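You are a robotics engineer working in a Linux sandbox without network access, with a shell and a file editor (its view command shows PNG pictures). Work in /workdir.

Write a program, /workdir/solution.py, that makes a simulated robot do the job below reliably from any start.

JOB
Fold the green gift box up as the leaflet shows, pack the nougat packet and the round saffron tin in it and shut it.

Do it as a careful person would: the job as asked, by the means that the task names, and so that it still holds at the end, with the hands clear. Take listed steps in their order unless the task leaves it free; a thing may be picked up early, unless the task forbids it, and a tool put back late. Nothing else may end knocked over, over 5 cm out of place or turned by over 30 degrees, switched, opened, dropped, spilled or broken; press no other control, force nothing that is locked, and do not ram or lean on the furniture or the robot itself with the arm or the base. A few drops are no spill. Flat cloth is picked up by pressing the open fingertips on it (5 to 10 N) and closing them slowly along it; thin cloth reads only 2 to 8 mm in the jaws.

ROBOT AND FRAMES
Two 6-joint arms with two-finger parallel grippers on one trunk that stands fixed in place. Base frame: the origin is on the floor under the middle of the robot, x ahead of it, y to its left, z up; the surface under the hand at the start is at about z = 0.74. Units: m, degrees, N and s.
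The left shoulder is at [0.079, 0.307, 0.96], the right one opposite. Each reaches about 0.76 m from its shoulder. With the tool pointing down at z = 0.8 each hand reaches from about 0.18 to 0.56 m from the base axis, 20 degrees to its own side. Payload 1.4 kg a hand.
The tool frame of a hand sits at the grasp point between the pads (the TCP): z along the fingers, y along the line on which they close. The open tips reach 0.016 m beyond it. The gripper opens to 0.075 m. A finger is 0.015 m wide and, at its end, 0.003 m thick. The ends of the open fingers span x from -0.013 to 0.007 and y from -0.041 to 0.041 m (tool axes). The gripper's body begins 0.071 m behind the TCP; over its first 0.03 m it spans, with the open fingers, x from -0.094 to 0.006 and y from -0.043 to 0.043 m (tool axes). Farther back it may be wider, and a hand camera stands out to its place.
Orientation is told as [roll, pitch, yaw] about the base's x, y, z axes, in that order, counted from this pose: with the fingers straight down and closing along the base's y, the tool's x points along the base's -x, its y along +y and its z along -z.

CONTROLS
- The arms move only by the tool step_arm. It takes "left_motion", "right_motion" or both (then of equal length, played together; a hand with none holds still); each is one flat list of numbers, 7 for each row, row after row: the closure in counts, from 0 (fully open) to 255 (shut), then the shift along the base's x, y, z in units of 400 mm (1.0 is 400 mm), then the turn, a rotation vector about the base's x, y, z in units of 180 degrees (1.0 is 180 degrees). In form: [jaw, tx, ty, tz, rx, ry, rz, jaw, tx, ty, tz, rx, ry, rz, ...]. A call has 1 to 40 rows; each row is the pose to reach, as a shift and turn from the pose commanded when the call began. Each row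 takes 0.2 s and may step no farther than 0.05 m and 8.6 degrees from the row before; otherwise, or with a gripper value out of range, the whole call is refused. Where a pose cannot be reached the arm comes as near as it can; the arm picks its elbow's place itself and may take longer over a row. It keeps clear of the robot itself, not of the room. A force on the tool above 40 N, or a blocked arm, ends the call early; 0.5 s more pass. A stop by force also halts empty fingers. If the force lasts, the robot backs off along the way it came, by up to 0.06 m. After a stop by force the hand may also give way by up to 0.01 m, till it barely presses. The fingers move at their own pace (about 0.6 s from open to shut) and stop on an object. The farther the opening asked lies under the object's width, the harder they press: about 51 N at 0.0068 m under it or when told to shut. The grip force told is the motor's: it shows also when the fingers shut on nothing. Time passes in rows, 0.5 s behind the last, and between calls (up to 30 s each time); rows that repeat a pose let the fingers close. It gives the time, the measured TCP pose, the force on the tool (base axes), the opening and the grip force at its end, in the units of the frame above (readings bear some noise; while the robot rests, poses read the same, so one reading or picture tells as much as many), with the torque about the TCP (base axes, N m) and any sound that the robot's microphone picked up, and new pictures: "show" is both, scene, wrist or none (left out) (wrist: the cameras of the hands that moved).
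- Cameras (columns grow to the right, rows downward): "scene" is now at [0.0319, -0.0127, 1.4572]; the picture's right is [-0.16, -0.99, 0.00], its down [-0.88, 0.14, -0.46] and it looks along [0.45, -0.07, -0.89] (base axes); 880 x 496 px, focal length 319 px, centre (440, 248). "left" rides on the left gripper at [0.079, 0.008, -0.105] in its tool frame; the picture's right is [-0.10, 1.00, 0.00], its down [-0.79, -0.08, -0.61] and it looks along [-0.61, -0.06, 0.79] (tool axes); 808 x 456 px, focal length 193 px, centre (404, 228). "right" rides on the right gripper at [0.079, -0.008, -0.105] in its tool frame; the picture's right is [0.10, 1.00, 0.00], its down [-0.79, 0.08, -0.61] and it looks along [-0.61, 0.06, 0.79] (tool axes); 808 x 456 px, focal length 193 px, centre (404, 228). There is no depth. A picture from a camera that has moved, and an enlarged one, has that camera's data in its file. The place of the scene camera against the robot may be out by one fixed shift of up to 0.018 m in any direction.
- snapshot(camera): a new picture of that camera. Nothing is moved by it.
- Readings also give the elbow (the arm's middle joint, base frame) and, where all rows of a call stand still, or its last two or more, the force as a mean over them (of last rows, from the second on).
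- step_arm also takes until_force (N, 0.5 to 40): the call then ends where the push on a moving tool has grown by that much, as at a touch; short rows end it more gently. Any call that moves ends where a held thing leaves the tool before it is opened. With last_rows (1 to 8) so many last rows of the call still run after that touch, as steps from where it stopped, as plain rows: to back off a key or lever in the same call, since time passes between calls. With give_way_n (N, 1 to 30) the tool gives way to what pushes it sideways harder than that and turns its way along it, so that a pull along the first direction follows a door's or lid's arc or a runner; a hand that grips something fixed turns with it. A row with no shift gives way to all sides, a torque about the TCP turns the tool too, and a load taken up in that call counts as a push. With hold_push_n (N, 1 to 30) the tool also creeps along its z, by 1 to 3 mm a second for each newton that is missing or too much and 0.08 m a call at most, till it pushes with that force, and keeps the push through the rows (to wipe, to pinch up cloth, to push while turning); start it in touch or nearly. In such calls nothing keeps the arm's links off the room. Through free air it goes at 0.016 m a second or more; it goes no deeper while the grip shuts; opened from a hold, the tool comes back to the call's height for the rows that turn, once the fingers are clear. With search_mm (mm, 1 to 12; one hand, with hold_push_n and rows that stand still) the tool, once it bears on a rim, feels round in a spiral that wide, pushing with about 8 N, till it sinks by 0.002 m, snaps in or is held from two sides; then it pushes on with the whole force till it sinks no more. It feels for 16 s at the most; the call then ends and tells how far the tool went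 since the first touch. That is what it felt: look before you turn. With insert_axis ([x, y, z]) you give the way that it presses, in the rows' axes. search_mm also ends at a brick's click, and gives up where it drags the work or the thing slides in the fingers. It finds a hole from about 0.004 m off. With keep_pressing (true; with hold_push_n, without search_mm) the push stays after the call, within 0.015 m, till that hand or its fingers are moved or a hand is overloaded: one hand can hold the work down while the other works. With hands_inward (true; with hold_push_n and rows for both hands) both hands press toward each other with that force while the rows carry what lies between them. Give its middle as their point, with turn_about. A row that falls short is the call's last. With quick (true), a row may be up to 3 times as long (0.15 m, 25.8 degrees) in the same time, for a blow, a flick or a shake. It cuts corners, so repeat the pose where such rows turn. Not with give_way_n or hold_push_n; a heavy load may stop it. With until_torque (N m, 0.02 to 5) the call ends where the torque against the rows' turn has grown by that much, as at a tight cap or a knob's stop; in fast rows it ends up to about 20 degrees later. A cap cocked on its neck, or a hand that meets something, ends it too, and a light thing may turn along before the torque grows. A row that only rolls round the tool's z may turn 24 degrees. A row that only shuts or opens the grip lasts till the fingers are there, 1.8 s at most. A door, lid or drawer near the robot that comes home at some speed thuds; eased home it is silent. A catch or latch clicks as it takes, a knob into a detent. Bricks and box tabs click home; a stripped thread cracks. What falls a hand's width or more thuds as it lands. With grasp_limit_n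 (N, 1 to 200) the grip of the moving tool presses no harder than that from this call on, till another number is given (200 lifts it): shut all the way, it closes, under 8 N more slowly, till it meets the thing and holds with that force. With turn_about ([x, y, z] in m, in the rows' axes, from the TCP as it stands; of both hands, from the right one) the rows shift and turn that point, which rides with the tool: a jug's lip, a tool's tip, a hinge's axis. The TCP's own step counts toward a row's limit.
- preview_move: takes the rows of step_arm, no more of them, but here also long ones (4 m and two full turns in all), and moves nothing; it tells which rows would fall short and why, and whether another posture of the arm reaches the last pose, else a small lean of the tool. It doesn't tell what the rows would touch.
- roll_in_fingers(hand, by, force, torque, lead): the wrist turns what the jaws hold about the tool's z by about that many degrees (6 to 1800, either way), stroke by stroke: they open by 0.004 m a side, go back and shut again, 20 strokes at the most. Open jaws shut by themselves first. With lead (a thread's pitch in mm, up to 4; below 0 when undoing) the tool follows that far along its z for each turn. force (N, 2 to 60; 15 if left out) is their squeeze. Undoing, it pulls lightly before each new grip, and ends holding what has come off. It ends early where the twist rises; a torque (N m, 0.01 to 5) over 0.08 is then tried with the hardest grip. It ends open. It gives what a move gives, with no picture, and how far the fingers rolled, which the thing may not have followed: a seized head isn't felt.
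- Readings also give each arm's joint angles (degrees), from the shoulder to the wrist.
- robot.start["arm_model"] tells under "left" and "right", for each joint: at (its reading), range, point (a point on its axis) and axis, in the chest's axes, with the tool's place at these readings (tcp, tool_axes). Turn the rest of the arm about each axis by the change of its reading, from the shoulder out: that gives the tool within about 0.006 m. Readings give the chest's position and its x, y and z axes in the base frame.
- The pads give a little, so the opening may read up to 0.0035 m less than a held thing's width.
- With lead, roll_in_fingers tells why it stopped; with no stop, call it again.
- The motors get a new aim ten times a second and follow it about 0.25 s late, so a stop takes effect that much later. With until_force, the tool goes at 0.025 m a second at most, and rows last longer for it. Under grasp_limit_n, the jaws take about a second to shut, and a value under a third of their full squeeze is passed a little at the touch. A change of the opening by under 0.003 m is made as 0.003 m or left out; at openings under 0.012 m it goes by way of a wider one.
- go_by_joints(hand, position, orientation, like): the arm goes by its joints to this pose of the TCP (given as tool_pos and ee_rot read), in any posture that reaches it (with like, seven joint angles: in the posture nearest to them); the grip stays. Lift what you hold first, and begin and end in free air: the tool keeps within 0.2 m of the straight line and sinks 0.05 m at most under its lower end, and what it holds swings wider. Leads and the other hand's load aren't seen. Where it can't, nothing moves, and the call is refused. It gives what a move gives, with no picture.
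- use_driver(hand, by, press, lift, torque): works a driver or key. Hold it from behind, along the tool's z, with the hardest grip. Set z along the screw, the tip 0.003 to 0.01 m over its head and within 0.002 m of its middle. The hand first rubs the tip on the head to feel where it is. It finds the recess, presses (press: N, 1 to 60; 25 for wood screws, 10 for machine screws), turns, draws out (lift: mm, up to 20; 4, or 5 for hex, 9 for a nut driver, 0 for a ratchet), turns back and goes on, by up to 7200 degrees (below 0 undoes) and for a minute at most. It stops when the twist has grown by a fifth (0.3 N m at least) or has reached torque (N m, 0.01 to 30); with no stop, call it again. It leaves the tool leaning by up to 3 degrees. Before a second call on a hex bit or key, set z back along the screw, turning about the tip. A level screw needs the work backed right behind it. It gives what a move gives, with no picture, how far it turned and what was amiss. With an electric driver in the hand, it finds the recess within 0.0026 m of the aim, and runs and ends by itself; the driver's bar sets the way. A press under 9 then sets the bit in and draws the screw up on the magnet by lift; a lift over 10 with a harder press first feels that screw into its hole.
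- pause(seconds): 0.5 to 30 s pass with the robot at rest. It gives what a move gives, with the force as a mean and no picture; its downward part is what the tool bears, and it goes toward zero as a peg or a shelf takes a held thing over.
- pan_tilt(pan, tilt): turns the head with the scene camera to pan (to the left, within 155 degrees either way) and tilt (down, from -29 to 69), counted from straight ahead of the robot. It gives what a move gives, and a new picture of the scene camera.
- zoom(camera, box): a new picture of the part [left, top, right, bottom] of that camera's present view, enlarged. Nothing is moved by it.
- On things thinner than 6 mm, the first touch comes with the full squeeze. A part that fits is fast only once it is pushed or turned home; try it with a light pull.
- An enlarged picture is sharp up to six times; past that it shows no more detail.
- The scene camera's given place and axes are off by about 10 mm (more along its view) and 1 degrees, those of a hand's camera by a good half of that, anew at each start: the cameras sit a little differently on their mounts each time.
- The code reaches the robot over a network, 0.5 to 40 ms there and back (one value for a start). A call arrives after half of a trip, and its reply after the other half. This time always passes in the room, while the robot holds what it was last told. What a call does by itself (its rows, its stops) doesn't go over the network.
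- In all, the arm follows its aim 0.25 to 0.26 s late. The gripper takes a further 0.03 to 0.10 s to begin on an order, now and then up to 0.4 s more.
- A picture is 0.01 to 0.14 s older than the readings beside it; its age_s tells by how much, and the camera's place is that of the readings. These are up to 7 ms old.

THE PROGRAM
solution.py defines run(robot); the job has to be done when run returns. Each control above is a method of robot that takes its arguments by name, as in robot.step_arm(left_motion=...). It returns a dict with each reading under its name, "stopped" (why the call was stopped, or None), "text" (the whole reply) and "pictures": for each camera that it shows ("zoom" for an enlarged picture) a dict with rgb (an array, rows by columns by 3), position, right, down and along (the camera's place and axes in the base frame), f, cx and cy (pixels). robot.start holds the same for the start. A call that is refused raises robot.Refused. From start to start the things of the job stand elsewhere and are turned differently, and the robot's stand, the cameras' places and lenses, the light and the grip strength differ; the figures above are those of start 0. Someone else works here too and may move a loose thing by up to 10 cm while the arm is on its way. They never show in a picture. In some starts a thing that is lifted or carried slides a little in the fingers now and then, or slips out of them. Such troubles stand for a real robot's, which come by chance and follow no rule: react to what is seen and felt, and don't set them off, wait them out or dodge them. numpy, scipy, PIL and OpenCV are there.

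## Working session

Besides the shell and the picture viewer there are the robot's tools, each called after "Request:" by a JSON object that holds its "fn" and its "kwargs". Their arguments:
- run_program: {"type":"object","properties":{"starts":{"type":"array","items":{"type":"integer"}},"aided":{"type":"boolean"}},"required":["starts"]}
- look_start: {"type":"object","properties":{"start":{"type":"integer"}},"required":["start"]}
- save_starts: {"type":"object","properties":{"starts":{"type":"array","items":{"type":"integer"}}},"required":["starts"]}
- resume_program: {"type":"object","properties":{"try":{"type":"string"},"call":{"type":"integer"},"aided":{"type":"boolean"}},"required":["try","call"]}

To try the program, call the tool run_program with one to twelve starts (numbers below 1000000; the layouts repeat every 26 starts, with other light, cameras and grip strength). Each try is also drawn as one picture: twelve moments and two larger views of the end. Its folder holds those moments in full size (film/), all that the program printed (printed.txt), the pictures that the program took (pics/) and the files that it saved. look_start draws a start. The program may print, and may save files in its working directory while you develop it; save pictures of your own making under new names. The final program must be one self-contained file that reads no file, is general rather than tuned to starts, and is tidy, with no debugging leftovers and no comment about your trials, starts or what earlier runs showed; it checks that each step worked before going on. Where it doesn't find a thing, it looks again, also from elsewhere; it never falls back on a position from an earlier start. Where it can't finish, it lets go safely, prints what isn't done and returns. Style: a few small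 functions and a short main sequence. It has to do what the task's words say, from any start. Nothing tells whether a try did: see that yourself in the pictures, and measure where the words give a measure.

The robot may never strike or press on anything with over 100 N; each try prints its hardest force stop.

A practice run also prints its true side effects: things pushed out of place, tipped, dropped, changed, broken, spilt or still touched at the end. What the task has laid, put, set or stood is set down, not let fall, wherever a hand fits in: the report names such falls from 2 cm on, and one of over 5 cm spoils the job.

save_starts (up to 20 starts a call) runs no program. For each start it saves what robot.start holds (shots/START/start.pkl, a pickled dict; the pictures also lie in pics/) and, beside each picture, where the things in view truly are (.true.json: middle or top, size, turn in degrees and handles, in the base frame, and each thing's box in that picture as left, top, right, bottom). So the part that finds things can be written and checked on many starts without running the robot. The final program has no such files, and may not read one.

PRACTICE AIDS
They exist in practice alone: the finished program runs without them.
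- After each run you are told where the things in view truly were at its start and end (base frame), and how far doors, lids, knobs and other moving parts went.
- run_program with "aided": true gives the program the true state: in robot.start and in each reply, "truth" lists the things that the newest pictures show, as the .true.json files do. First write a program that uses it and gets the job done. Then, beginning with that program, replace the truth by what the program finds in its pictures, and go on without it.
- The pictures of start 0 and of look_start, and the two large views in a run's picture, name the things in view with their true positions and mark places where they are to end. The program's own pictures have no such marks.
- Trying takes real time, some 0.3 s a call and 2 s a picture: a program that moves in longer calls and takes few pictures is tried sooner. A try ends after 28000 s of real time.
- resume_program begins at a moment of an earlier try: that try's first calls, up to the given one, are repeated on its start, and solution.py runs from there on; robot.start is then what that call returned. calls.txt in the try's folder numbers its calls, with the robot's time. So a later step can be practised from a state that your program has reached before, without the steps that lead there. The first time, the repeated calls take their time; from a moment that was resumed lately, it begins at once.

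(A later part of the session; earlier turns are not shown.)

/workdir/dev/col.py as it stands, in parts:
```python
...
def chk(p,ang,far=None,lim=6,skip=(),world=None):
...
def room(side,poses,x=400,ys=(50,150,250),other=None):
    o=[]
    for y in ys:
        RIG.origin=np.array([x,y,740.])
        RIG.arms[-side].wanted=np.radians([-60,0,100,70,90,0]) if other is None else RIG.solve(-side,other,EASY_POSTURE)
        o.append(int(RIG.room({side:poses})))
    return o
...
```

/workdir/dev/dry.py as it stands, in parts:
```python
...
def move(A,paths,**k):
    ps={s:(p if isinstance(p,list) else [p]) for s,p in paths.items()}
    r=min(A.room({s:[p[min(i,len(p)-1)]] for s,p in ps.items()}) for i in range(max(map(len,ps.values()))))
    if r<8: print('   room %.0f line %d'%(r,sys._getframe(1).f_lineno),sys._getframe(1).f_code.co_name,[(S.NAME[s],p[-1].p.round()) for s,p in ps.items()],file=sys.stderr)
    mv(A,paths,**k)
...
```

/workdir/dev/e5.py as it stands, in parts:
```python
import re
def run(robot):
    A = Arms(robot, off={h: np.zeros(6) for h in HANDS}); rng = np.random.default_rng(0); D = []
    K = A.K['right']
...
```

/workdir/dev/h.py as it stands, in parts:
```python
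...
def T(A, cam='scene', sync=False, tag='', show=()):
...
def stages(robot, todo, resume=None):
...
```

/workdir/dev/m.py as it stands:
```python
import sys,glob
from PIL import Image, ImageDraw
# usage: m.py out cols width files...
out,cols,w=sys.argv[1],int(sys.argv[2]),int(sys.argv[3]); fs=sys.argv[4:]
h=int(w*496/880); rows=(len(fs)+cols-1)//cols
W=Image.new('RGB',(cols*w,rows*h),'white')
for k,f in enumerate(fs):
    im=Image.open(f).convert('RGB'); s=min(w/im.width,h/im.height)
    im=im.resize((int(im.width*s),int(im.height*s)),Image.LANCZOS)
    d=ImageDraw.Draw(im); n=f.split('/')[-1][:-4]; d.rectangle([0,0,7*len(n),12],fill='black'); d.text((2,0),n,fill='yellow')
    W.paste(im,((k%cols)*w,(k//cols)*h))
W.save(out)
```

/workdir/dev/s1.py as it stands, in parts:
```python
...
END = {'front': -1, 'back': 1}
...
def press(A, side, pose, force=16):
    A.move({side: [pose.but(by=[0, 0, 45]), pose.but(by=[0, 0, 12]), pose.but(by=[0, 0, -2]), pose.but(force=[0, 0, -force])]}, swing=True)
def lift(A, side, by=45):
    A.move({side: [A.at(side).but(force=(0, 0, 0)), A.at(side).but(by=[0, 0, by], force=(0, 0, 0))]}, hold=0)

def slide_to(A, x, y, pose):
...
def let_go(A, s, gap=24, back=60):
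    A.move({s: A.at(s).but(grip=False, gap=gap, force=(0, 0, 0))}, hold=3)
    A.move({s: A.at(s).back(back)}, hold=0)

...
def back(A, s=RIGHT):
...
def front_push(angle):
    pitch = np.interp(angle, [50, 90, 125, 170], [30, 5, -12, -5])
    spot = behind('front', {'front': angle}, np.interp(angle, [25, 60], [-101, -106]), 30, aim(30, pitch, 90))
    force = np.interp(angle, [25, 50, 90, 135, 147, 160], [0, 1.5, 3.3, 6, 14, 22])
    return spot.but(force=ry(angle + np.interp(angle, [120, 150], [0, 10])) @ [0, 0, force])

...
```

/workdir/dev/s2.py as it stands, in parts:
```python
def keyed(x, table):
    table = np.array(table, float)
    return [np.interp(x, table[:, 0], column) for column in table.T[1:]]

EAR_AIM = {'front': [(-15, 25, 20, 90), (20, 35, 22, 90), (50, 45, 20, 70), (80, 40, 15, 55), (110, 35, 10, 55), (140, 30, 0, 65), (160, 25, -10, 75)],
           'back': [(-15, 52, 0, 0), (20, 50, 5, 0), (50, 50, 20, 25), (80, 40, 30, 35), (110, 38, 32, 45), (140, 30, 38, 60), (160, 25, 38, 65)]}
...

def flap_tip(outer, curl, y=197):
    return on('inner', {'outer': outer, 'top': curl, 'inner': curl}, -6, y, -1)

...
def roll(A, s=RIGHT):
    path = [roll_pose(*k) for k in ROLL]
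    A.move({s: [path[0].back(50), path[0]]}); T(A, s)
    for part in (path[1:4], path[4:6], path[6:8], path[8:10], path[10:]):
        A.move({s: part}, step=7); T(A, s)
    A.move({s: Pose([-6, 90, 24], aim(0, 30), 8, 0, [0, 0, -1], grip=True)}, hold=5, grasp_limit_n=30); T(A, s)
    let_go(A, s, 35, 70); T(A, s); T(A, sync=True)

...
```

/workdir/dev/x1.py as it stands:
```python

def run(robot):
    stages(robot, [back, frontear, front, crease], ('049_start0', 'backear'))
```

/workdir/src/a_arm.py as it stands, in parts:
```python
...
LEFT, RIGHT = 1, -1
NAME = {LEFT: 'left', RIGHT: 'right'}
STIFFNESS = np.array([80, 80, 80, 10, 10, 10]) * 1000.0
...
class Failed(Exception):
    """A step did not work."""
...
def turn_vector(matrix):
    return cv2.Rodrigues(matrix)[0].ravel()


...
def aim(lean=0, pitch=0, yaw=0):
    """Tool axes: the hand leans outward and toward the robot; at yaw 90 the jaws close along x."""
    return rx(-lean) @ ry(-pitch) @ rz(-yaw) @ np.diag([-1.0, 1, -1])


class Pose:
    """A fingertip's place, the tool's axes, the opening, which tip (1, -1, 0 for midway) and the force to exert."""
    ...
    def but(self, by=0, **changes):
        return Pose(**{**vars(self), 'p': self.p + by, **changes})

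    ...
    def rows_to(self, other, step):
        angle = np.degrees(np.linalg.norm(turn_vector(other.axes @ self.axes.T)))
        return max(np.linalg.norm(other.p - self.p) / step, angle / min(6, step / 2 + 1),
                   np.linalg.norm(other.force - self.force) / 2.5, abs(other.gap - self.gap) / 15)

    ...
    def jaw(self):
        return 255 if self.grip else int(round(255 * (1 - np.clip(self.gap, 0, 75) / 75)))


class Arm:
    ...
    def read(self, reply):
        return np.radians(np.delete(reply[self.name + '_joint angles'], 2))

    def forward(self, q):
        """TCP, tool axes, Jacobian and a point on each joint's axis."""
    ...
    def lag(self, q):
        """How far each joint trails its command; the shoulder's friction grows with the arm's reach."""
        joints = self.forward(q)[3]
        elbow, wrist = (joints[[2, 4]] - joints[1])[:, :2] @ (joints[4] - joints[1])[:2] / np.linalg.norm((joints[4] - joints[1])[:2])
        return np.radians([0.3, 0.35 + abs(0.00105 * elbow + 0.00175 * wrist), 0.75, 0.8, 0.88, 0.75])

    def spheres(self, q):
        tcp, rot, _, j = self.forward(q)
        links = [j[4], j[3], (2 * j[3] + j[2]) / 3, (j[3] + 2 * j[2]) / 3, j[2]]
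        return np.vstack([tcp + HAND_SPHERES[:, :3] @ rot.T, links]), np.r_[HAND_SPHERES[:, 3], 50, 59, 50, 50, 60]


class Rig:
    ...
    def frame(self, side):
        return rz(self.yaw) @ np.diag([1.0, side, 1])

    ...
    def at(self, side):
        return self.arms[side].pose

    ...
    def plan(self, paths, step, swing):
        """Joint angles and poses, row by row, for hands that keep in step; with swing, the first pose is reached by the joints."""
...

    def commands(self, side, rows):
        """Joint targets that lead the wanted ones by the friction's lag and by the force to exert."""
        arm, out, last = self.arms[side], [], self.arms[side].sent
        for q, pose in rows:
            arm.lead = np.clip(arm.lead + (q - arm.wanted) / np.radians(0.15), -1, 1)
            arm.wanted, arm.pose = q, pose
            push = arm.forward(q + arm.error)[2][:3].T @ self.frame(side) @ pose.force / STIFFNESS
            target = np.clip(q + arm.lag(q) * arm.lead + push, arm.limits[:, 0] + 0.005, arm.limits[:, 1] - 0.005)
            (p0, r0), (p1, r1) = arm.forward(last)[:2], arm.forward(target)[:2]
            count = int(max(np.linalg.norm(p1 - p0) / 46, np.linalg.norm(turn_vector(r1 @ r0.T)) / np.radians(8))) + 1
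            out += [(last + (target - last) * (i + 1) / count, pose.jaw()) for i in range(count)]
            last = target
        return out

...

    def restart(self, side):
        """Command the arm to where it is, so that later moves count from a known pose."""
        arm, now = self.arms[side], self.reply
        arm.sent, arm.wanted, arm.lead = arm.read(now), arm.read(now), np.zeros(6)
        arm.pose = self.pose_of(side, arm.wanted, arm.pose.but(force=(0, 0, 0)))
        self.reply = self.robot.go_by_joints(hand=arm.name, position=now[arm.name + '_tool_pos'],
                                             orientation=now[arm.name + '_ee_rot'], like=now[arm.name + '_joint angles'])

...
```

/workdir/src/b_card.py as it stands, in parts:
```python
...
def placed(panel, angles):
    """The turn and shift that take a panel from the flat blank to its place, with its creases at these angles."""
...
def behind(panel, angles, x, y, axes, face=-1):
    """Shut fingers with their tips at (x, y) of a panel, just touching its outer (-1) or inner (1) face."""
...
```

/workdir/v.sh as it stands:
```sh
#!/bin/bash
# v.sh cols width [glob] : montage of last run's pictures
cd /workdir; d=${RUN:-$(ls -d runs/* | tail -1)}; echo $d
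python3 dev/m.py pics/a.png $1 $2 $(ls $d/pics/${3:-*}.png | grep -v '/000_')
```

```bash
cd /workdir; python3 - <<'E'
s=open('dev/s2.py').read()
i=s.index('EAR_AIM'); j=s.index('def flap_tip')
s=s[:i]+'''EAR_AIM = {'front': [(-60, 36, 0, 12, 90), (-30, 36, 10, 20, 90), (0, 36, 30, 20, 90), (35, 30, 40, 22, 70), (70, 25, 45, 20, 60), (100, 23, 45, 15, 65),
                     (115, 23, 40, 10, 65), (130, 23, 35, 0, 65), (142, 23, 25, 0, 65), (155, 23, 25, -10, 85)],
           'back': [(0, 18, 50, 8, 0), (35, 20, 50, 15, 0), (70, 22, 42, 28, 25), (100, 22, 40, 30, 35), (120, 22, 40, 28, 55), (155, 22, 38, 28, 60)]}
HOLD = Pose([0, 60, 3], aim(35, 3, 90), 60)

def ear_push(wall, ear, force, stands=88):
    angles = {wall: stands + np.interp(ear, [0, 40, 90, 150], [0, 4, 0, -8]), wall + ' ear': ear}
    height, *slant = keyed(ear, EAR_AIM[wall])
    spot = behind(wall + ' ear', angles, END[wall] * (56.5 + height), 129, aim(*slant))
    return spot.but(force=placed(wall + ' ear', angles)[0] @ [0, 0, force])

def ear_path(wall):
    if wall == 'back':
        first = [Pose([108, 112, 15], aim(50, 3, 0)), Pose([85, 122, 16], aim(50, 5, 0))]
        return first + [ear_push(wall, e, 0.4 + e / 100) for e in range(0, 151, 15)]
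    return [ear_push(wall, e, max(0, 0.4 + e / 100)) for e in range(-60, 151, 15)]

def fold_ear(A, s, wall):
    path = ear_path(wall)
    A.move({s: [path[0].back(65), path[0]]}, swing=True); T(A, s)
    for part in (path[1:-10], path[-10:-5], path[-5:-2], path[-2:]):
        A.move({s: part}, step=8); T(A, s)
    A.move({s: [ear_push(wall, e, max(0, e - 90) / 60) for e in (135, 120, 100, 80, 65)]}, step=10, hold=0)
    A.move({s: A.at(s).back(70)}, hold=0); T(A, s, sync=True)

def ears_r(A, s=RIGHT):
    slide_to(A, 385, A.origin[1], Pose([0, 20, 3], aim(20, 3, 90), 60))
    press(A, -s, HOLD, 16); T(A, sync=True)
    fold_ear(A, s, 'back'); fold_ear(A, s, 'front')

'''+s[j:]
open('dev/s2.py','w').write(s)
open('dev/x1.py','w').write('''
def again(A, s=RIGHT):
    press(A, -s, Pose([28, 68, 3], aim(35, 13, 90)), 18); T(A, sync=True)
    start = front_push(80).but(by=[-10, 0, 0], force=(0, 0, 0))
    A.move({s: [start.back(60), start]}, swing=True)
    for hold in (1, 15):
        A.move({s: [front_push(a) for a in (*range(85, 136, 10), 141, 147, 153, 160)]}, step=7, hold=hold); T(A, s)
        A.move({s: [front_push(a).but(force=front_push(a).force * max(0, a - 85) / 130) for a in range(150, 70, -13)]}, step=8); T(A, s)
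    A.move({s: A.at(s).back(70)}); lift(A, -s, 70); T(A, sync=True)

def run(robot):
    stages(robot, [again, ears_r], ('060_start0', 'crease'))
''')
E
./b.sh src/a_arm.py src/b_card.py dev/h.py dev/s1.py dev/s2.py dev/x1.py; python3 dev/dry.py; cat > /tmp/c.py <<'E'
import sys; sys.path.insert(0,'/workdir/dev')
from col import *
base={'front':88,'back':88,'lid':-18,'front ear':-40,'back ear':-35}
for wall in ('back','front'):
    P=ear_path(wall); es=[-35,-20]+list(range(0,151,15)) if wall=='back' else list(range(-60,151,15))
    print(wall,'approach',chk(P[0].back(65),base),'|',chk(P[0].back(30),base),'|',chk(P[0],base))
    for p,e in zip(P,es):
        a=dict(base); a[wall+' ear']=e; a[wall]=88+np.interp(e,[0,40,90,150],[0,4,0,-8])
        print(e,p.p,chk(p,a,{**base,wall:a[wall]},skip=(wall+' ear',)),room(-1,[p],385,(130,210),HOLD))
    base[wall+' ear']=85
E
python3 /tmp/c.py
```

```text
back approach  |  | 
-35 [108. 112.  15.]  [131, 142]
-20 [ 85. 122.  16.]  [134, 148]
0 [ 68.6 129.   19.1]  [140, 146]
15 [ 54.2 129.7  20.4]  [126, 126]
30 [ 42.9 127.4  21. ]  [109, 109]
45 [ 33.2 122.5  21.4]  [92, 92]
60 [ 25.5 114.5  22.7]  [79, 79]
75 [ 20.2 104.   24. ]  [73, 73]
90 [18.3 94.2 24.8]  [73, 73]
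105 [19.1 85.  26.2]  [81, 81]
120 [22.5 75.2 27.2]  [74, 74]
135 [28.8 65.9 27.6]  [61, 61]
150 [36.6 58.9 27.3]  [50, 50]
front approach  |  | 
-60 [-95.2 103.1  36.2]  [41, 41]
-45 [-90.3 112.6  36.3]  [58, 58]
-30 [-82.3 120.8  36.6]  [61, 61]
-15 [-72.4 126.5  37. ]  [71, 71]
0 [-61.7 129.   37.3]  [79, 79]
15 [-51.9 129.1  35. ]  [77, 77]
30 [-41.6 126.8  32.1]  [73, 73]
45 [-32.2 121.6  29.4]  [75, 75]
60 [-25.2 114.1  27.7]  [77, 77]
75 [-20.6 105.5  26.7]  [82, 82]
90 [-18.3  95.7  26.5]  [92, 92]
105 [-19.1  85.4  27.2]  [86, 86]
120 [-22.6  75.2  28.2]  [67, 67]
135 [-29.   65.8  28.6]  [43, 43]
150 [-37.2  58.6  28.3]  [24, 24][345, 50, 740.0]
   room 7 line 374 lift [('left', array([-38.,  23.,  73.]))]
ok
```

Request:
{"fn": "resume_program", "kwargs": {"try": "060_start0", "call": 122, "aided": true}}

```text
start 0: the program ran to its end; ended at 367 s after 54 calls; force stops 0; side effects: gift box is still touched; picture: runs/061_start0/film.png
truly, at the start (base frame, m): green gift box middle [0.345, 0.05, 0.741], turned -90.0 degrees; nougat packet middle [0.385, -0.315, 0.756], turned -75.0 degrees; green gift box inside top [0.349, 0.05, 0.743], turned -90.0 degrees; round saffron tin middle [0.296, -0.338, 0.756], turned -75.0 degrees; sweets board middle [0.339, -0.327, 0.744], turned -75.0 degrees; green gift box left inner wall middle [0.345, 0.238, 0.741], turned to 0.0 degrees (shut 90.0, open 0.0); green gift box left wall top middle [0.345, 0.206, 0.741], turned to 0.0 degrees (shut 90.0, open 0.0); green gift box right inner wall middle [0.345, -0.138, 0.741], turned to 0.0 degrees (shut 90.0, open 0.0); green gift box left outer wall middle [0.345, 0.173, 0.741], turned to -0.0 degrees (shut 90.0, open 0.0); green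 gift box right wall top middle [0.345, -0.106, 0.741], turned to 0.0 degrees (shut 90.0, open 0.0); green gift box left front ear middle [0.26, 0.165, 0.741], turned to -0.0 degrees (shut 90.0, open 0.0); green gift box right outer wall middle [0.345, -0.073, 0.741], turned to -0.0 degrees (shut 90.0, open 0.0); green gift box left back ear middle [0.43, 0.165, 0.741], turned to 0.0 degrees (shut 90.0, open 0.0); green gift box right back ear middle [0.43, -0.065, 0.741], turned to 0.0 degrees (shut 90.0, open 0.0); green gift box right front ear middle [0.26, -0.065, 0.741], turned to -0.0 degrees (shut 90.0, open 0.0); green gift box right lid wing middle [0.516, -0.054, 0.741], turned to 0.0 degrees (shut 90.0, open 0.0)
truly, at the end (base frame, m): green gift box middle [0.381, 0.135, 0.741], turned -85.0 degrees; nougat packet middle [0.385, -0.315, 0.756], turned -75.0 degrees; green gift box inside top [0.385, 0.136, 0.743], turned -85.0 degrees; round saffron tin middle [0.296, -0.338, 0.756], turned -75.0 degrees; green gift box left outer wall middle [0.37, 0.258, 0.742], turned to 0.0 degrees (shut 90.0, open 0.0); green gift box left front ear middle [0.296, 0.238, 0.767], turned to -34.9 degrees (shut 90.0, open 0.0); green gift box right front ear middle [0.353, 0.037, 0.773], turned to 78.0 degrees (shut 90.0, open 0.0); green gift box front wall middle [0.32, 0.13, 0.77], turned to 80.1 degrees (shut 90.0, open 0.0); green gift box left wall top middle [0.367, 0.29, 0.742], turned to 0.5 degrees (shut 90.0, open 0.0); green gift box left back ear middle [0.445, 0.253, 0.767], turned to -28.9 degrees (shut 90.0, open 0.0); green gift box back wall middle [0.444, 0.141, 0.771], turned to 78.4 degrees (shut 90.0, open 0.0); green gift box right wall top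 middle [0.396, -0.02, 0.742], turned to 1.0 degrees (shut 90.0, open 0.0); green gift box right inner wall middle [0.399, -0.052, 0.743], turned to 1.1 degrees (shut 90.0, open 0.0); green gift box right outer wall middle [0.393, 0.013, 0.742], turned to 0.0 degrees (shut 90.0, open 0.0); green gift box left inner wall middle [0.364, 0.323, 0.742], turned to -0.0 degrees (shut 90.0, open 0.0); green gift box right back ear middle [0.428, 0.046, 0.774], turned to 82.4 degrees (shut 90.0, open 0.0)
truly, parts that move: green gift box left inner wall turns from 90 (shut) to 0 (open) degrees: 0 at the start, 0 to 0 on the way, -0 at the end; green gift box left wall top turns from 90 (shut) to 0 (open) degrees: 0 at the start, 0 to 0.5 on the way, 0.5 at the end; green gift box right inner wall turns from 90 (shut) to 0 (open) degrees: 0 at the start, 0 to 1.4 on the way, 1.1 at the end; green gift box left outer wall turns from 90 (shut) to 0 (open) degrees: -0 at the start, -0 to 1.4 on the way, 0 at the end; green gift box right wall top turns from 90 (shut) to 0 (open) degrees: 0 at the start, 0 to 2.7 on the way, 1 at the end; green gift box left front ear turns from 90 (shut) to 0 (open) degrees: -0 at the start, -64.3 to 1.3 on the way, -34.9 at the end; green gift box right outer wall turns from 90 (shut) to 0 (open) degrees: -0 at the start, -5.6 to 0.3 on the way, 0 at the end; green gift box left back ear turns from 90 (shut) to 0 (open) degrees: 0 at the start, -74 to 0 on the way, -28.9 at the end
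6 FW=85 LBE=-29 LFE=-37 RBE=-32 RFE=-37 box [0. 0. 1.] 0.0 tilt 0 | l[-8.  3. -2.] w0 r[ 12.  20. -22.] w0
T129  BW=86 FW=76 L=-18 LBE=-29 LFE=-37 RFE=-36 box [0. 0. 2.] 0.0 tilt 1 | l[-9.  3. -1.] w0 r[16.  6.  4.] w0
T131  BW=86 FW=81 LBE=-29 LFE=-37 RBE=-32 RFE=-36 box [-1.  0.  1.] 0.0 tilt 0 | l[-8.  4. -2.] w0 r[ 13.  19. -23.] w0
T133  BW=86 FW=77 L=-18 LBE=-29 LFE=-37 RFE=-36 box [-1.  0.  2.] 0.0 tilt 1 | l[-8.  3. -1.] w0 r[16.  6.  4.] w0
T136  BW=86 FW=81 L=-18 LBE=-29 LFE=-37 RFE=-36 box [-1.  0.  1.] 0.0 tilt 0 | l[-1.  0. -0.] w0 r[ 2.  1. -1.] w0
== again ends at call 136
T140  BW=85 FW=80 L=-18 LBE=-29 LFE=-35 RFE=-35 RLW=-4 box [-2.  2.  1.] 5.0 tilt 0 | l[ 0. -4.  1.] w60 r[ 2.  1. -0.] w0
T144  BW=85 FW=80 L=-18 LBE=-29 LFE=-35 RFE=-35 RLW=-4 box [ 7. -3.  1.] 5.0 tilt 0 | l[-2. -3. -0.] w60 r[ 1.  2. -1.] w0
T148  BW=85 FW=80 L=-18 LBE=-29 LFE=-35 RFE=-35 RLW=-4 box [-4.  0.  1.] 5.0 tilt 0 | l[-1. -3.  0.] w60 r[ 1.  2. -1.] w0
T150  BW=85 FW=80 L=-18 LBE=-29 LFE=-35 RFE=-35 RLW=-4 box [0. 0. 1.] 0.0 tilt 0 | l[-7.  2.  0.] w60 r[ 1.  2. -1.] w0
T152  BW=79 FW=80 LBE=-29 LFE=-35 RBE=-30 RLW=-3 box [1. 0. 1.] 0.0 tilt 0 | l[-8.  2.  0.] w60 r[-1.  1. -2.] w0
T154  BW=85 FW=80 LBE=-29 LFE=-35 RBE=5 RLW=-3 box [1. 0. 1.] 0.0 tilt 0 | l[-8.  2.  0.] w60 r[-4.  2. -3.] w0
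T156  BW=86 FW=80 LBE=-29 LFE=-35 RBE=75 RFE=-35 RLW=-3 box [1. 0. 1.] 0.0 tilt 0 | l[-9.  2.  0.] w60 r[-4. -1. -2.] w0
T158  BW=79 FW=80 LBE=-29 LFE=-35 RBE=124 RFE=-35 RLW=-3 box [1. 0. 1.] 0.0 tilt 0 | l[-9.  2.  0.] w60 r[ 3. -2.  3.] w0
T160  BW=78 FW=80 L=-21 LBE=-29 LFE=-35 RBE=160 RLW=-3 box [1. 0. 1.] 0.0 tilt 0 | l[-9.  2.  0.] w60 r[ 6. -4.  6.] w0
T163  BW=78 FW=80 LBE=-29 LFE=-35 RBE=82 RFE=-35 box [1. 0. 1.] 0.0 tilt 0 | l[-9.  2.  0.] w60 r[2. 0. 0.] w0
T165  BW=78 FW=80 LBE=-29 LFE=-35 RBE=82 RFE=-35 box [0. 0. 1.] 0.0 tilt 0 | l[-8.  2. -0.] w60 r[-2.  0. -4.] w0
T167  BW=78 FW=82 LBE=-29 LFE=-35 RBE=82 box [-1.  0.  1.] 0.0 tilt 0 | l[-8.  2. -0.] w60 r[-3.  6. -4.] w0
T169  BW=78 FW=86 LBE=-29 LFE=-35 RBE=82 RFE=80 box [-1.  0.  1.] 0.0 tilt 0 | l[-9.  2. -0.] w60 r[-0. -1. -0.] w0
T171  BW=78 FW=80 LBE=-29 LFE=-35 RBE=82 RFE=118 box [-1.  0.  1.] 0.0 tilt 0 | l[-9.  2. -0.] w60 r[ 5. -8.  6.] w0
T173  BW=78 FW=80 LBE=-29 LFE=-35 RBE=82 RFE=151 box [-1.  0.  1.] 0.0 tilt 0 | l[-9.  2. -0.] w60 r[-3. -5.  1.] w0
T176  BW=78 FW=80 LBE=-29 LFE=-35 RBE=82 RFE=78 box [-1.  0.  1.] 0.0 tilt 0 | l[-9.  2. -0.] w60 r[ 1. -0. -1.] w0
== ears_r ends at call 176
```

```bash
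cd /workdir; head -12 runs/061_start0/printed.txt; ./v.sh 4 400
```

```text
T124  BW=86 FW=85 L=-18 LBE=-29 LFE=-37 RFE=-37 box [0. 0. 1.] 0.0 tilt 0 | l[-9.  2. -2.] w0 r[-1.  0. -1.] w0
T127  BW=86 FW=85 LBE=-29 LFE=-37 RBE=-32 RFE=-37 box [0. 0. 1.] 0.0 tilt 0 | l[-8.  3. -2.] w0 r[ 12.  20. -22.] w0
T129  BW=86 FW=76 L=-18 LBE=-29 LFE=-37 RFE=-36 box [0. 0. 2.] 0.0 tilt 1 | l[-9.  3. -1.] w0 r[16.  6.  4.] w0
T131  BW=86 FW=81 LBE=-29 LFE=-37 RBE=-32 RFE=-36 box [-1.  0.  1.] 0.0 tilt 0 | l[-8.  4. -2.] w0 r[ 13.  19. -23.] w0
T133  BW=86 FW=77 L=-18 LBE=-29 LFE=-37 RFE=-36 box [-1.  0.  2.] 0.0 tilt 1 | l[-8.  3. -1.] w0 r[16.  6.  4.] w0
T136  BW=86 FW=81 L=-18 LBE=-29 LFE=-37 RFE=-36 box [-1.  0.  1.] 0.0 tilt 0 | l[-1.  0. -0.] w0 r[ 2.  1. -1.] w0
== again ends at call 136
T140  BW=85 FW=80 L=-18 LBE=-29 LFE=-35 RFE=-35 RLW=-4 box [-2.  2.  1.] 5.0 tilt 0 | l[ 0. -4.  1.] w60 r[ 2.  1. -0.] w0
T144  BW=85 FW=80 L=-18 LBE=-29 LFE=-35 RFE=-35 RLW=-4 box [ 7. -3.  1.] 5.0 tilt 0 | l[-2. -3. -0.] w60 r[ 1.  2. -1.] w0
T148  BW=85 FW=80 L=-18 LBE=-29 LFE=-35 RFE=-35 RLW=-4 box [-4.  0.  1.] 5.0 tilt 0 | l[-1. -3.  0.] w60 r[ 1.  2. -1.] w0
T150  BW=85 FW=80 L=-18 LBE=-29 LFE=-35 RFE=-35 RLW=-4 box [0. 0. 1.] 0.0 tilt 0 | l[-7.  2.  0.] w60 r[ 1.  2. -1.] w0
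T152  BW=79 FW=80 LBE=-29 LFE=-35 RBE=-30 RLW=-3 box [1. 0. 1.] 0.0 tilt 0 | l[-8.  2.  0.] w60 r[-1.  1. -2.] w0
runs/061_start0
```

View /workdir/pics/a.png

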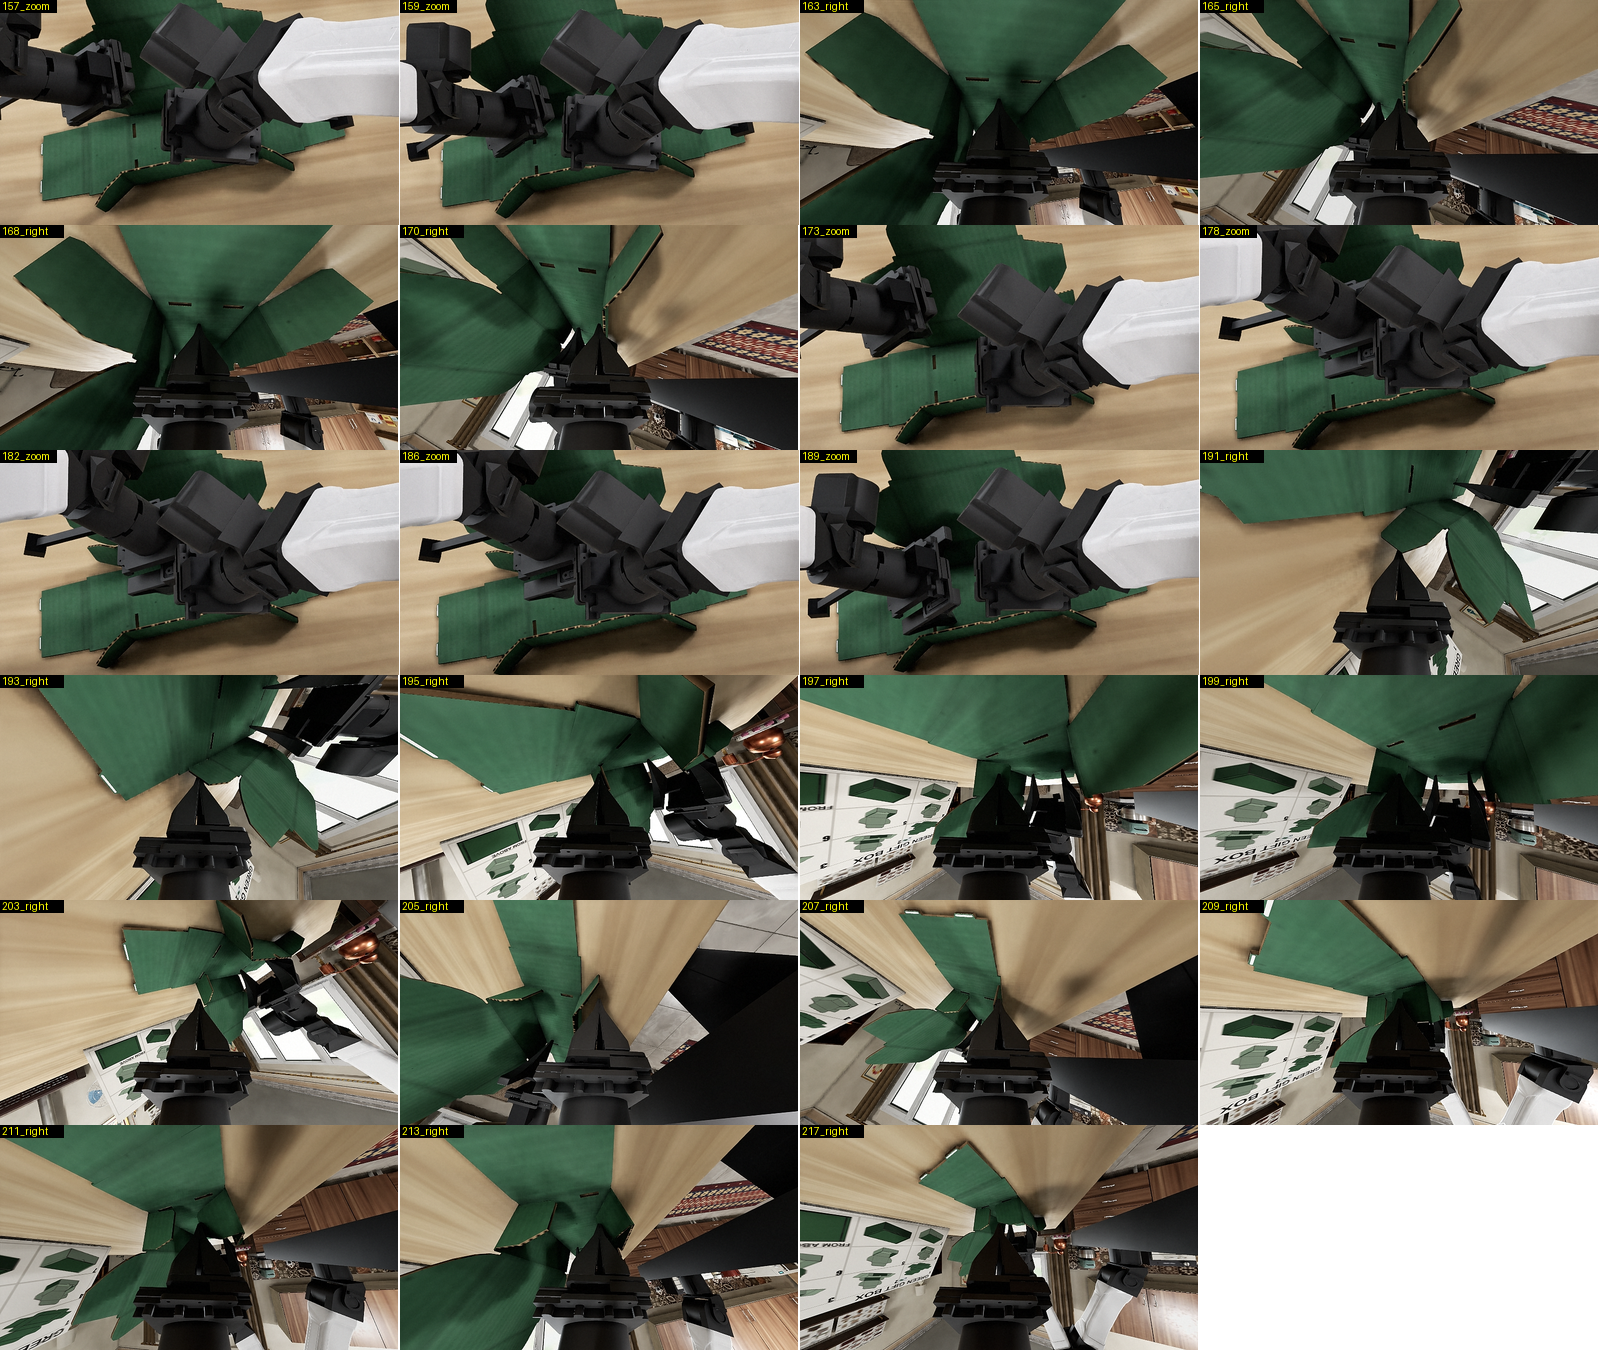

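```bash
cd /workdir; cat > dev/x1.py <<'E'

def run(robot):
    stages(robot, [flap_up, roll], ('061_start0', 'ears_r'))
E
./b.sh src/a_arm.py src/b_card.py dev/h.py dev/s1.py dev/s2.py dev/x1.py; python3 dev/dry.py
```

```text
[345, 50, 740.0]
ok
```

Request:
{"fn": "resume_program", "kwargs": {"try": "061_start0", "call": 176, "aided": true}}

```text
start 0: the program ran to its end; ended at 401 s after 23 calls; force stops 0; side effects: gift box is still touched; gift box right side is still touched; gift box right inner is still touched; picture: runs/062_start0/film.png
truly, at the start (base frame, m): green gift box middle [0.345, 0.05, 0.741], turned -90.0 degrees; nougat packet middle [0.385, -0.315, 0.756], turned -75.0 degrees; green gift box inside top [0.349, 0.05, 0.743], turned -90.0 degrees; round saffron tin middle [0.296, -0.338, 0.756], turned -75.0 degrees; sweets board middle [0.339, -0.327, 0.744], turned -75.0 degrees; green gift box left inner wall middle [0.345, 0.238, 0.741], turned to 0.0 degrees (shut 90.0, open 0.0); green gift box left wall top middle [0.345, 0.206, 0.741], turned to 0.0 degrees (shut 90.0, open 0.0); green gift box right inner wall middle [0.345, -0.138, 0.741], turned to 0.0 degrees (shut 90.0, open 0.0); green gift box left outer wall middle [0.345, 0.173, 0.741], turned to -0.0 degrees (shut 90.0, open 0.0); green gift box right wall top middle [0.345, -0.106, 0.741], turned to 0.0 degrees (shut 90.0, open 0.0); green gift box left front ear middle [0.26, 0.165, 0.741], turned to -0.0 degrees (shut 90.0, open 0.0); green gift box right outer wall middle [0.345, -0.073, 0.741], turned to -0.0 degrees (shut 90.0, open 0.0); green gift box left back ear middle [0.43, 0.165, 0.741], turned to 0.0 degrees (shut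 90.0, open 0.0); green gift box right back ear middle [0.43, -0.065, 0.741], turned to 0.0 degrees (shut 90.0, open 0.0); green gift box right front ear middle [0.26, -0.065, 0.741], turned to -0.0 degrees (shut 90.0, open 0.0); green gift box right lid wing middle [0.516, -0.054, 0.741], turned to 0.0 degrees (shut 90.0, open 0.0)
truly, at the end (base frame, m): green gift box middle [0.381, 0.137, 0.741], turned -84.0 degrees; green gift box inside top [0.385, 0.138, 0.743], turned -84.0 degrees; round saffron tin middle [0.296, -0.338, 0.756], turned -75.0 degrees; green gift box right wall top middle [0.39, 0.048, 0.802], turned to 56.0 degrees (shut 90.0, open 0.0); green gift box right inner wall middle [0.389, 0.063, 0.778], turned to 97.9 degrees (shut 90.0, open 0.0); green gift box right outer wall middle [0.391, 0.045, 0.771], turned to 90.6 degrees (shut 90.0, open 0.0); green gift box right front ear middle [0.354, 0.046, 0.774], turned to 93.0 degrees (shut 90.0, open 0.0); green gift box left outer wall middle [0.369, 0.26, 0.742], turned to 0.0 degrees (shut 90.0, open 0.0); green gift box left front ear middle [0.295, 0.24, 0.767], turned to -34.7 degrees (shut 90.0, open 0.0); green gift box front wall middle [0.32, 0.131, 0.77], turned to 80.0 degrees (shut 90.0, open 0.0); green gift box left back ear middle [0.444, 0.256, 0.767], turned to -29.2 degrees (shut 90.0, open 0.0); green gift box left wall top middle [0.366, 0.293, 0.742], turned to 0.5 degrees (shut 90.0, open 0.0); green gift box back wall middle [0.443, 0.144, 0.771], turned to 79.0 degrees (shut 90.0, open 0.0); green gift box right lid wing middle [0.49, 0.044, 0.846], turned to -3.1 degrees (shut 90.0, open 0.0); green gift box left inner wall middle [0.363, 0.325, 0.742], turned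 to -0.0 degrees (shut 90.0, open 0.0); green gift box left lid wing middle [0.468, 0.25, 0.847], turned to 0.0 degrees (shut 90.0, open 0.0)
truly, parts that move: green gift box left inner wall turns from 90 (shut) to 0 (open) degrees: 0 at the start, 0 to 0 on the way, -0 at the end; green gift box left wall top turns from 90 (shut) to 0 (open) degrees: 0 at the start, 0 to 0.5 on the way, 0.5 at the end; green gift box right inner wall turns from 90 (shut) to 0 (open) degrees: 0 at the start, 0 to 97.9 on the way, 97.9 at the end; green gift box left outer wall turns from 90 (shut) to 0 (open) degrees: -0 at the start, -0 to 0.1 on the way, 0 at the end; green gift box right wall top turns from 90 (shut) to 0 (open) degrees: 0 at the start, 0 to 63.7 on the way, 56 at the end; green gift box left front ear turns from 90 (shut) to 0 (open) degrees: -0 at the start, -37.3 to -0 on the way, -34.7 at the end; green gift box right outer wall turns from 90 (shut) to 0 (open) degrees: -0 at the start, -0 to 93 on the way, 90.6 at the end; green gift box left back ear turns from 90 (shut) to 0 (open) degrees: 0 at the start, -29.2 to 0 on the way, -29.2 at the end
T180 up BW=78 FW=80 LBE=-29 LFE=-35 RBE=82 RFE=78 RIW=5 ROW=4 RWT=6 box [1. 1. 1.] 0.0 tilt 0 | l[-8.  2.  0.] w60 r[-2. -5. -1.] w71
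T182  BW=78 FW=80 LBE=-29 LFE=-35 RBE=82 RFE=78 RIW=4 ROW=7 RWT=4 box [0. 2. 1.] 1.0 tilt 0 | l[-9.  3. -0.] w60 r[-1.  0. -1.] w40
T184  BW=78 FW=80 LBE=-29 LFE=-35 RBE=82 RFE=83 RIW=6 RLW=-3 ROW=64 RWT=7 box [0. 0. 1.] 0.0 tilt 0 | l[-9.  3. -0.] w60 r[ 4. -4.  1.] w40
T187  BW=78 FW=80 L=-21 LBE=-29 LFE=-35 RFE=78 ROW=29 box [0. 0. 1.] 0.0 tilt 0 | l[-9.  3.  0.] w60 r[ 0.  1. -1.] w40
== flap_up ends at call 187
T189  BW=78 FW=80 LBE=-29 LFE=-35 RBE=82 RFE=78 ROW=29 box [0. 0. 1.] 0.0 tilt 0 | l[-9.  3.  0.] w60 r[ 1.  0. -1.] w0
T191  BW=78 FW=80 LBE=-29 LFE=-35 RFE=86 RIW=4 RLW=-3 ROW=77 RWT=5 box [0. 0. 1.] 0.0 tilt 0 | l[-9.  2.  0.] w60 r[ 0. -2.  2.] w27
T193  BW=78 FW=80 L=-21 LBE=-29 LFE=-35 RFE=106 RIW=13 RLW=-3 ROW=93 RWT=37 box [0. 0. 1.] 0.0 tilt 0 | l[-9.  2. -0.] w60 r[ 1. -5.  7.] w55
T195  BW=79 FW=80 L=-21 LBE=-29 LFE=-35 RFE=108 RIW=13 RLW=-3 ROW=93 RWT=63 box [0. 0. 1.] 0.0 tilt 0 | l[-9.  2. -0.] w60 r[ 2. -6.  7.] w52
T197  BW=78 FW=80 L=-21 LBE=-29 LFE=-35 RFE=103 RIW=51 RLW=-3 ROW=92 RWT=64 box [0. 0. 1.] 0.0 tilt 0 | l[-9.  2. -0.] w60 r[ 3. -6.  6.] w43
  !198 ['stopped in row 5 (right hand): the held thing left the tool; the commanded pose is now the measured one']
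FAILED a move ended early: stopped in row 5 (right hand): the held thing left the tool; the commanded pose is now the measured one [('roll', 545)]
```

```bash
cd /workdir; ./v.sh 3 530
```

```text
runs/062_start0
```

View /workdir/pics/a.png

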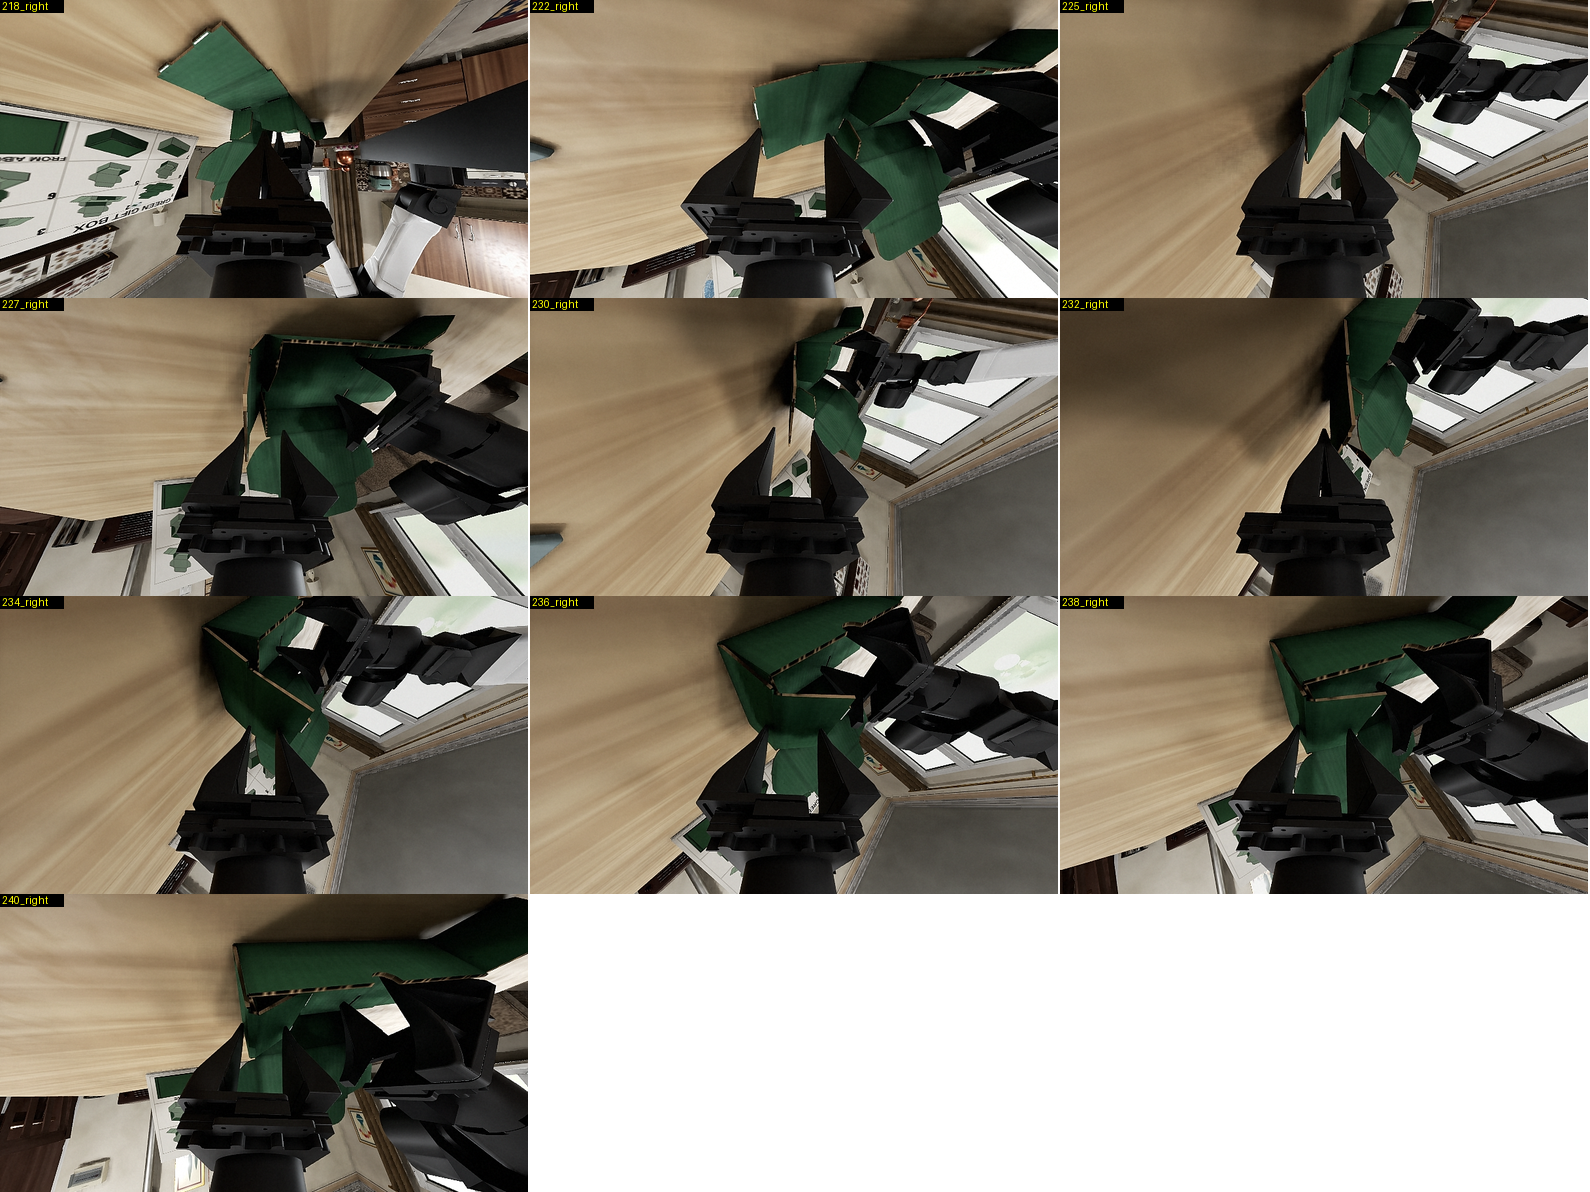

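```bash
cd /workdir; python3 - <<'E'
s=open('src/a_arm.py').read()
i=s.index('    def commands'); j=s.index('    def restart')
s=s[:i]+'''    def targets(self, side, rows):
        """Joint targets that lead the wanted ones by the friction's lag and by the force to exert."""
        arm, out = self.arms[side], []
        for q, pose in rows:
            arm.lead = np.clip(arm.lead + (q - arm.wanted) / np.radians(0.15), -1, 1)
            arm.wanted, arm.pose = q, pose
            push = arm.forward(q + arm.error)[2][:3].T @ self.frame(side) @ pose.force / STIFFNESS
            target = np.clip(q + arm.lag(q) * arm.lead + push, arm.limits[:, 0] + 0.005, arm.limits[:, 1] - 0.005)
            out.append(np.r_[target, pose.jaw()])
        return out

    def send(self, targets, options):
        """One call with the first of the targets (rows of {side: joints and jaw}); gives those that remain."""
        starts = {side: self.arms[side].forward(self.arms[side].sent)[:2] for side in targets[0]}
        motions, done = {side: [] for side in starts}, [0]
        while done[-1] < len(targets) and len(done) <= 40:
            row = targets[done[-1]]
            parts = max(self.arms[side].rows_to(target[:6]) for side, target in row.items())
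            for side, target in row.items():
                arm, (p0, r0) = self.arms[side], starts[side]
                arm.sent = arm.sent + (target[:6] - arm.sent) / parts
                p, r = arm.forward(arm.sent)[:2]
                motions[side] += [target[6], *((p - p0) / 400), *(turn_vector(r @ r0.T) / np.pi)]
            done.append(done[-1] + (parts == 1))
        self.reply = self.robot.step_arm(**{NAME[s] + '_motion': [float(v) for v in m] for s, m in motions.items()}, **options)
        stopped = self.reply['stopped'] or ''.join(line for line in self.reply['text'].split('\\n') if 'out of reach' in line)
        if 'left the tool' in stopped:
            for side in starts:
                self.arms[side].sent = self.arms[side].read(self.reply)
            return targets[done[int(re.search(r'row (\\d+)', stopped).group(1)) - 1]:]
        if stopped:
            for side in starts:
                self.restart(side)
            raise Failed('a move ended early: ' + stopped)
        return targets[done[-1]:]

    def move(self, paths, step=12, swing=False, hold=1, **options):
        """Run one hand or both ({side: pose or poses}) along straight lines, step mm a row."""
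        plans = self.plan({side: p if isinstance(p, list) else [p] for side, p in paths.items()}, step, swing)
        targets = [dict(zip(plans, row)) for row in zip(*[self.targets(side, plan) for side, plan in plans.items()])]
        targets += targets[-1:] * hold
        while targets:
            targets = self.send(targets, options)

'''+s[j:]
s=s.replace('''    def spheres(self, q):''','''    def rows_to(self, q):
        (p0, r0), (p1, r1) = self.forward(self.sent)[:2], self.forward(q)[:2]
        return int(max(np.linalg.norm(p1 - p0) / 45, np.linalg.norm(turn_vector(r1 @ r0.T)) / np.radians(7.8))) + 1

    def spheres(self, q):''')
s='import re\n\n'+s
open('src/a_arm.py','w').write(s)
s=open('dev/s2.py').read()
s=s.replace('''    let_go(A, s, 35, 70); T(A, s); T(A, sync=True)''','''    A.move({s: A.at(s).but(force=[0, 0, -10])}, hold=3); T(A, s)
    let_go(A, s, 35, 70); T(A, s); T(A, sync=True)''')
open('dev/s2.py','w').write(s)
open('dev/x1.py','w').write('''
def run(robot):
    stages(robot, [roll], ('062_start0', 'flap_up'))
''')
E
./b.sh src/a_arm.py src/b_card.py dev/h.py dev/s1.py dev/s2.py dev/x1.py; python3 dev/dry.py
```

```text
[345, 50, 740.0]
ok
```

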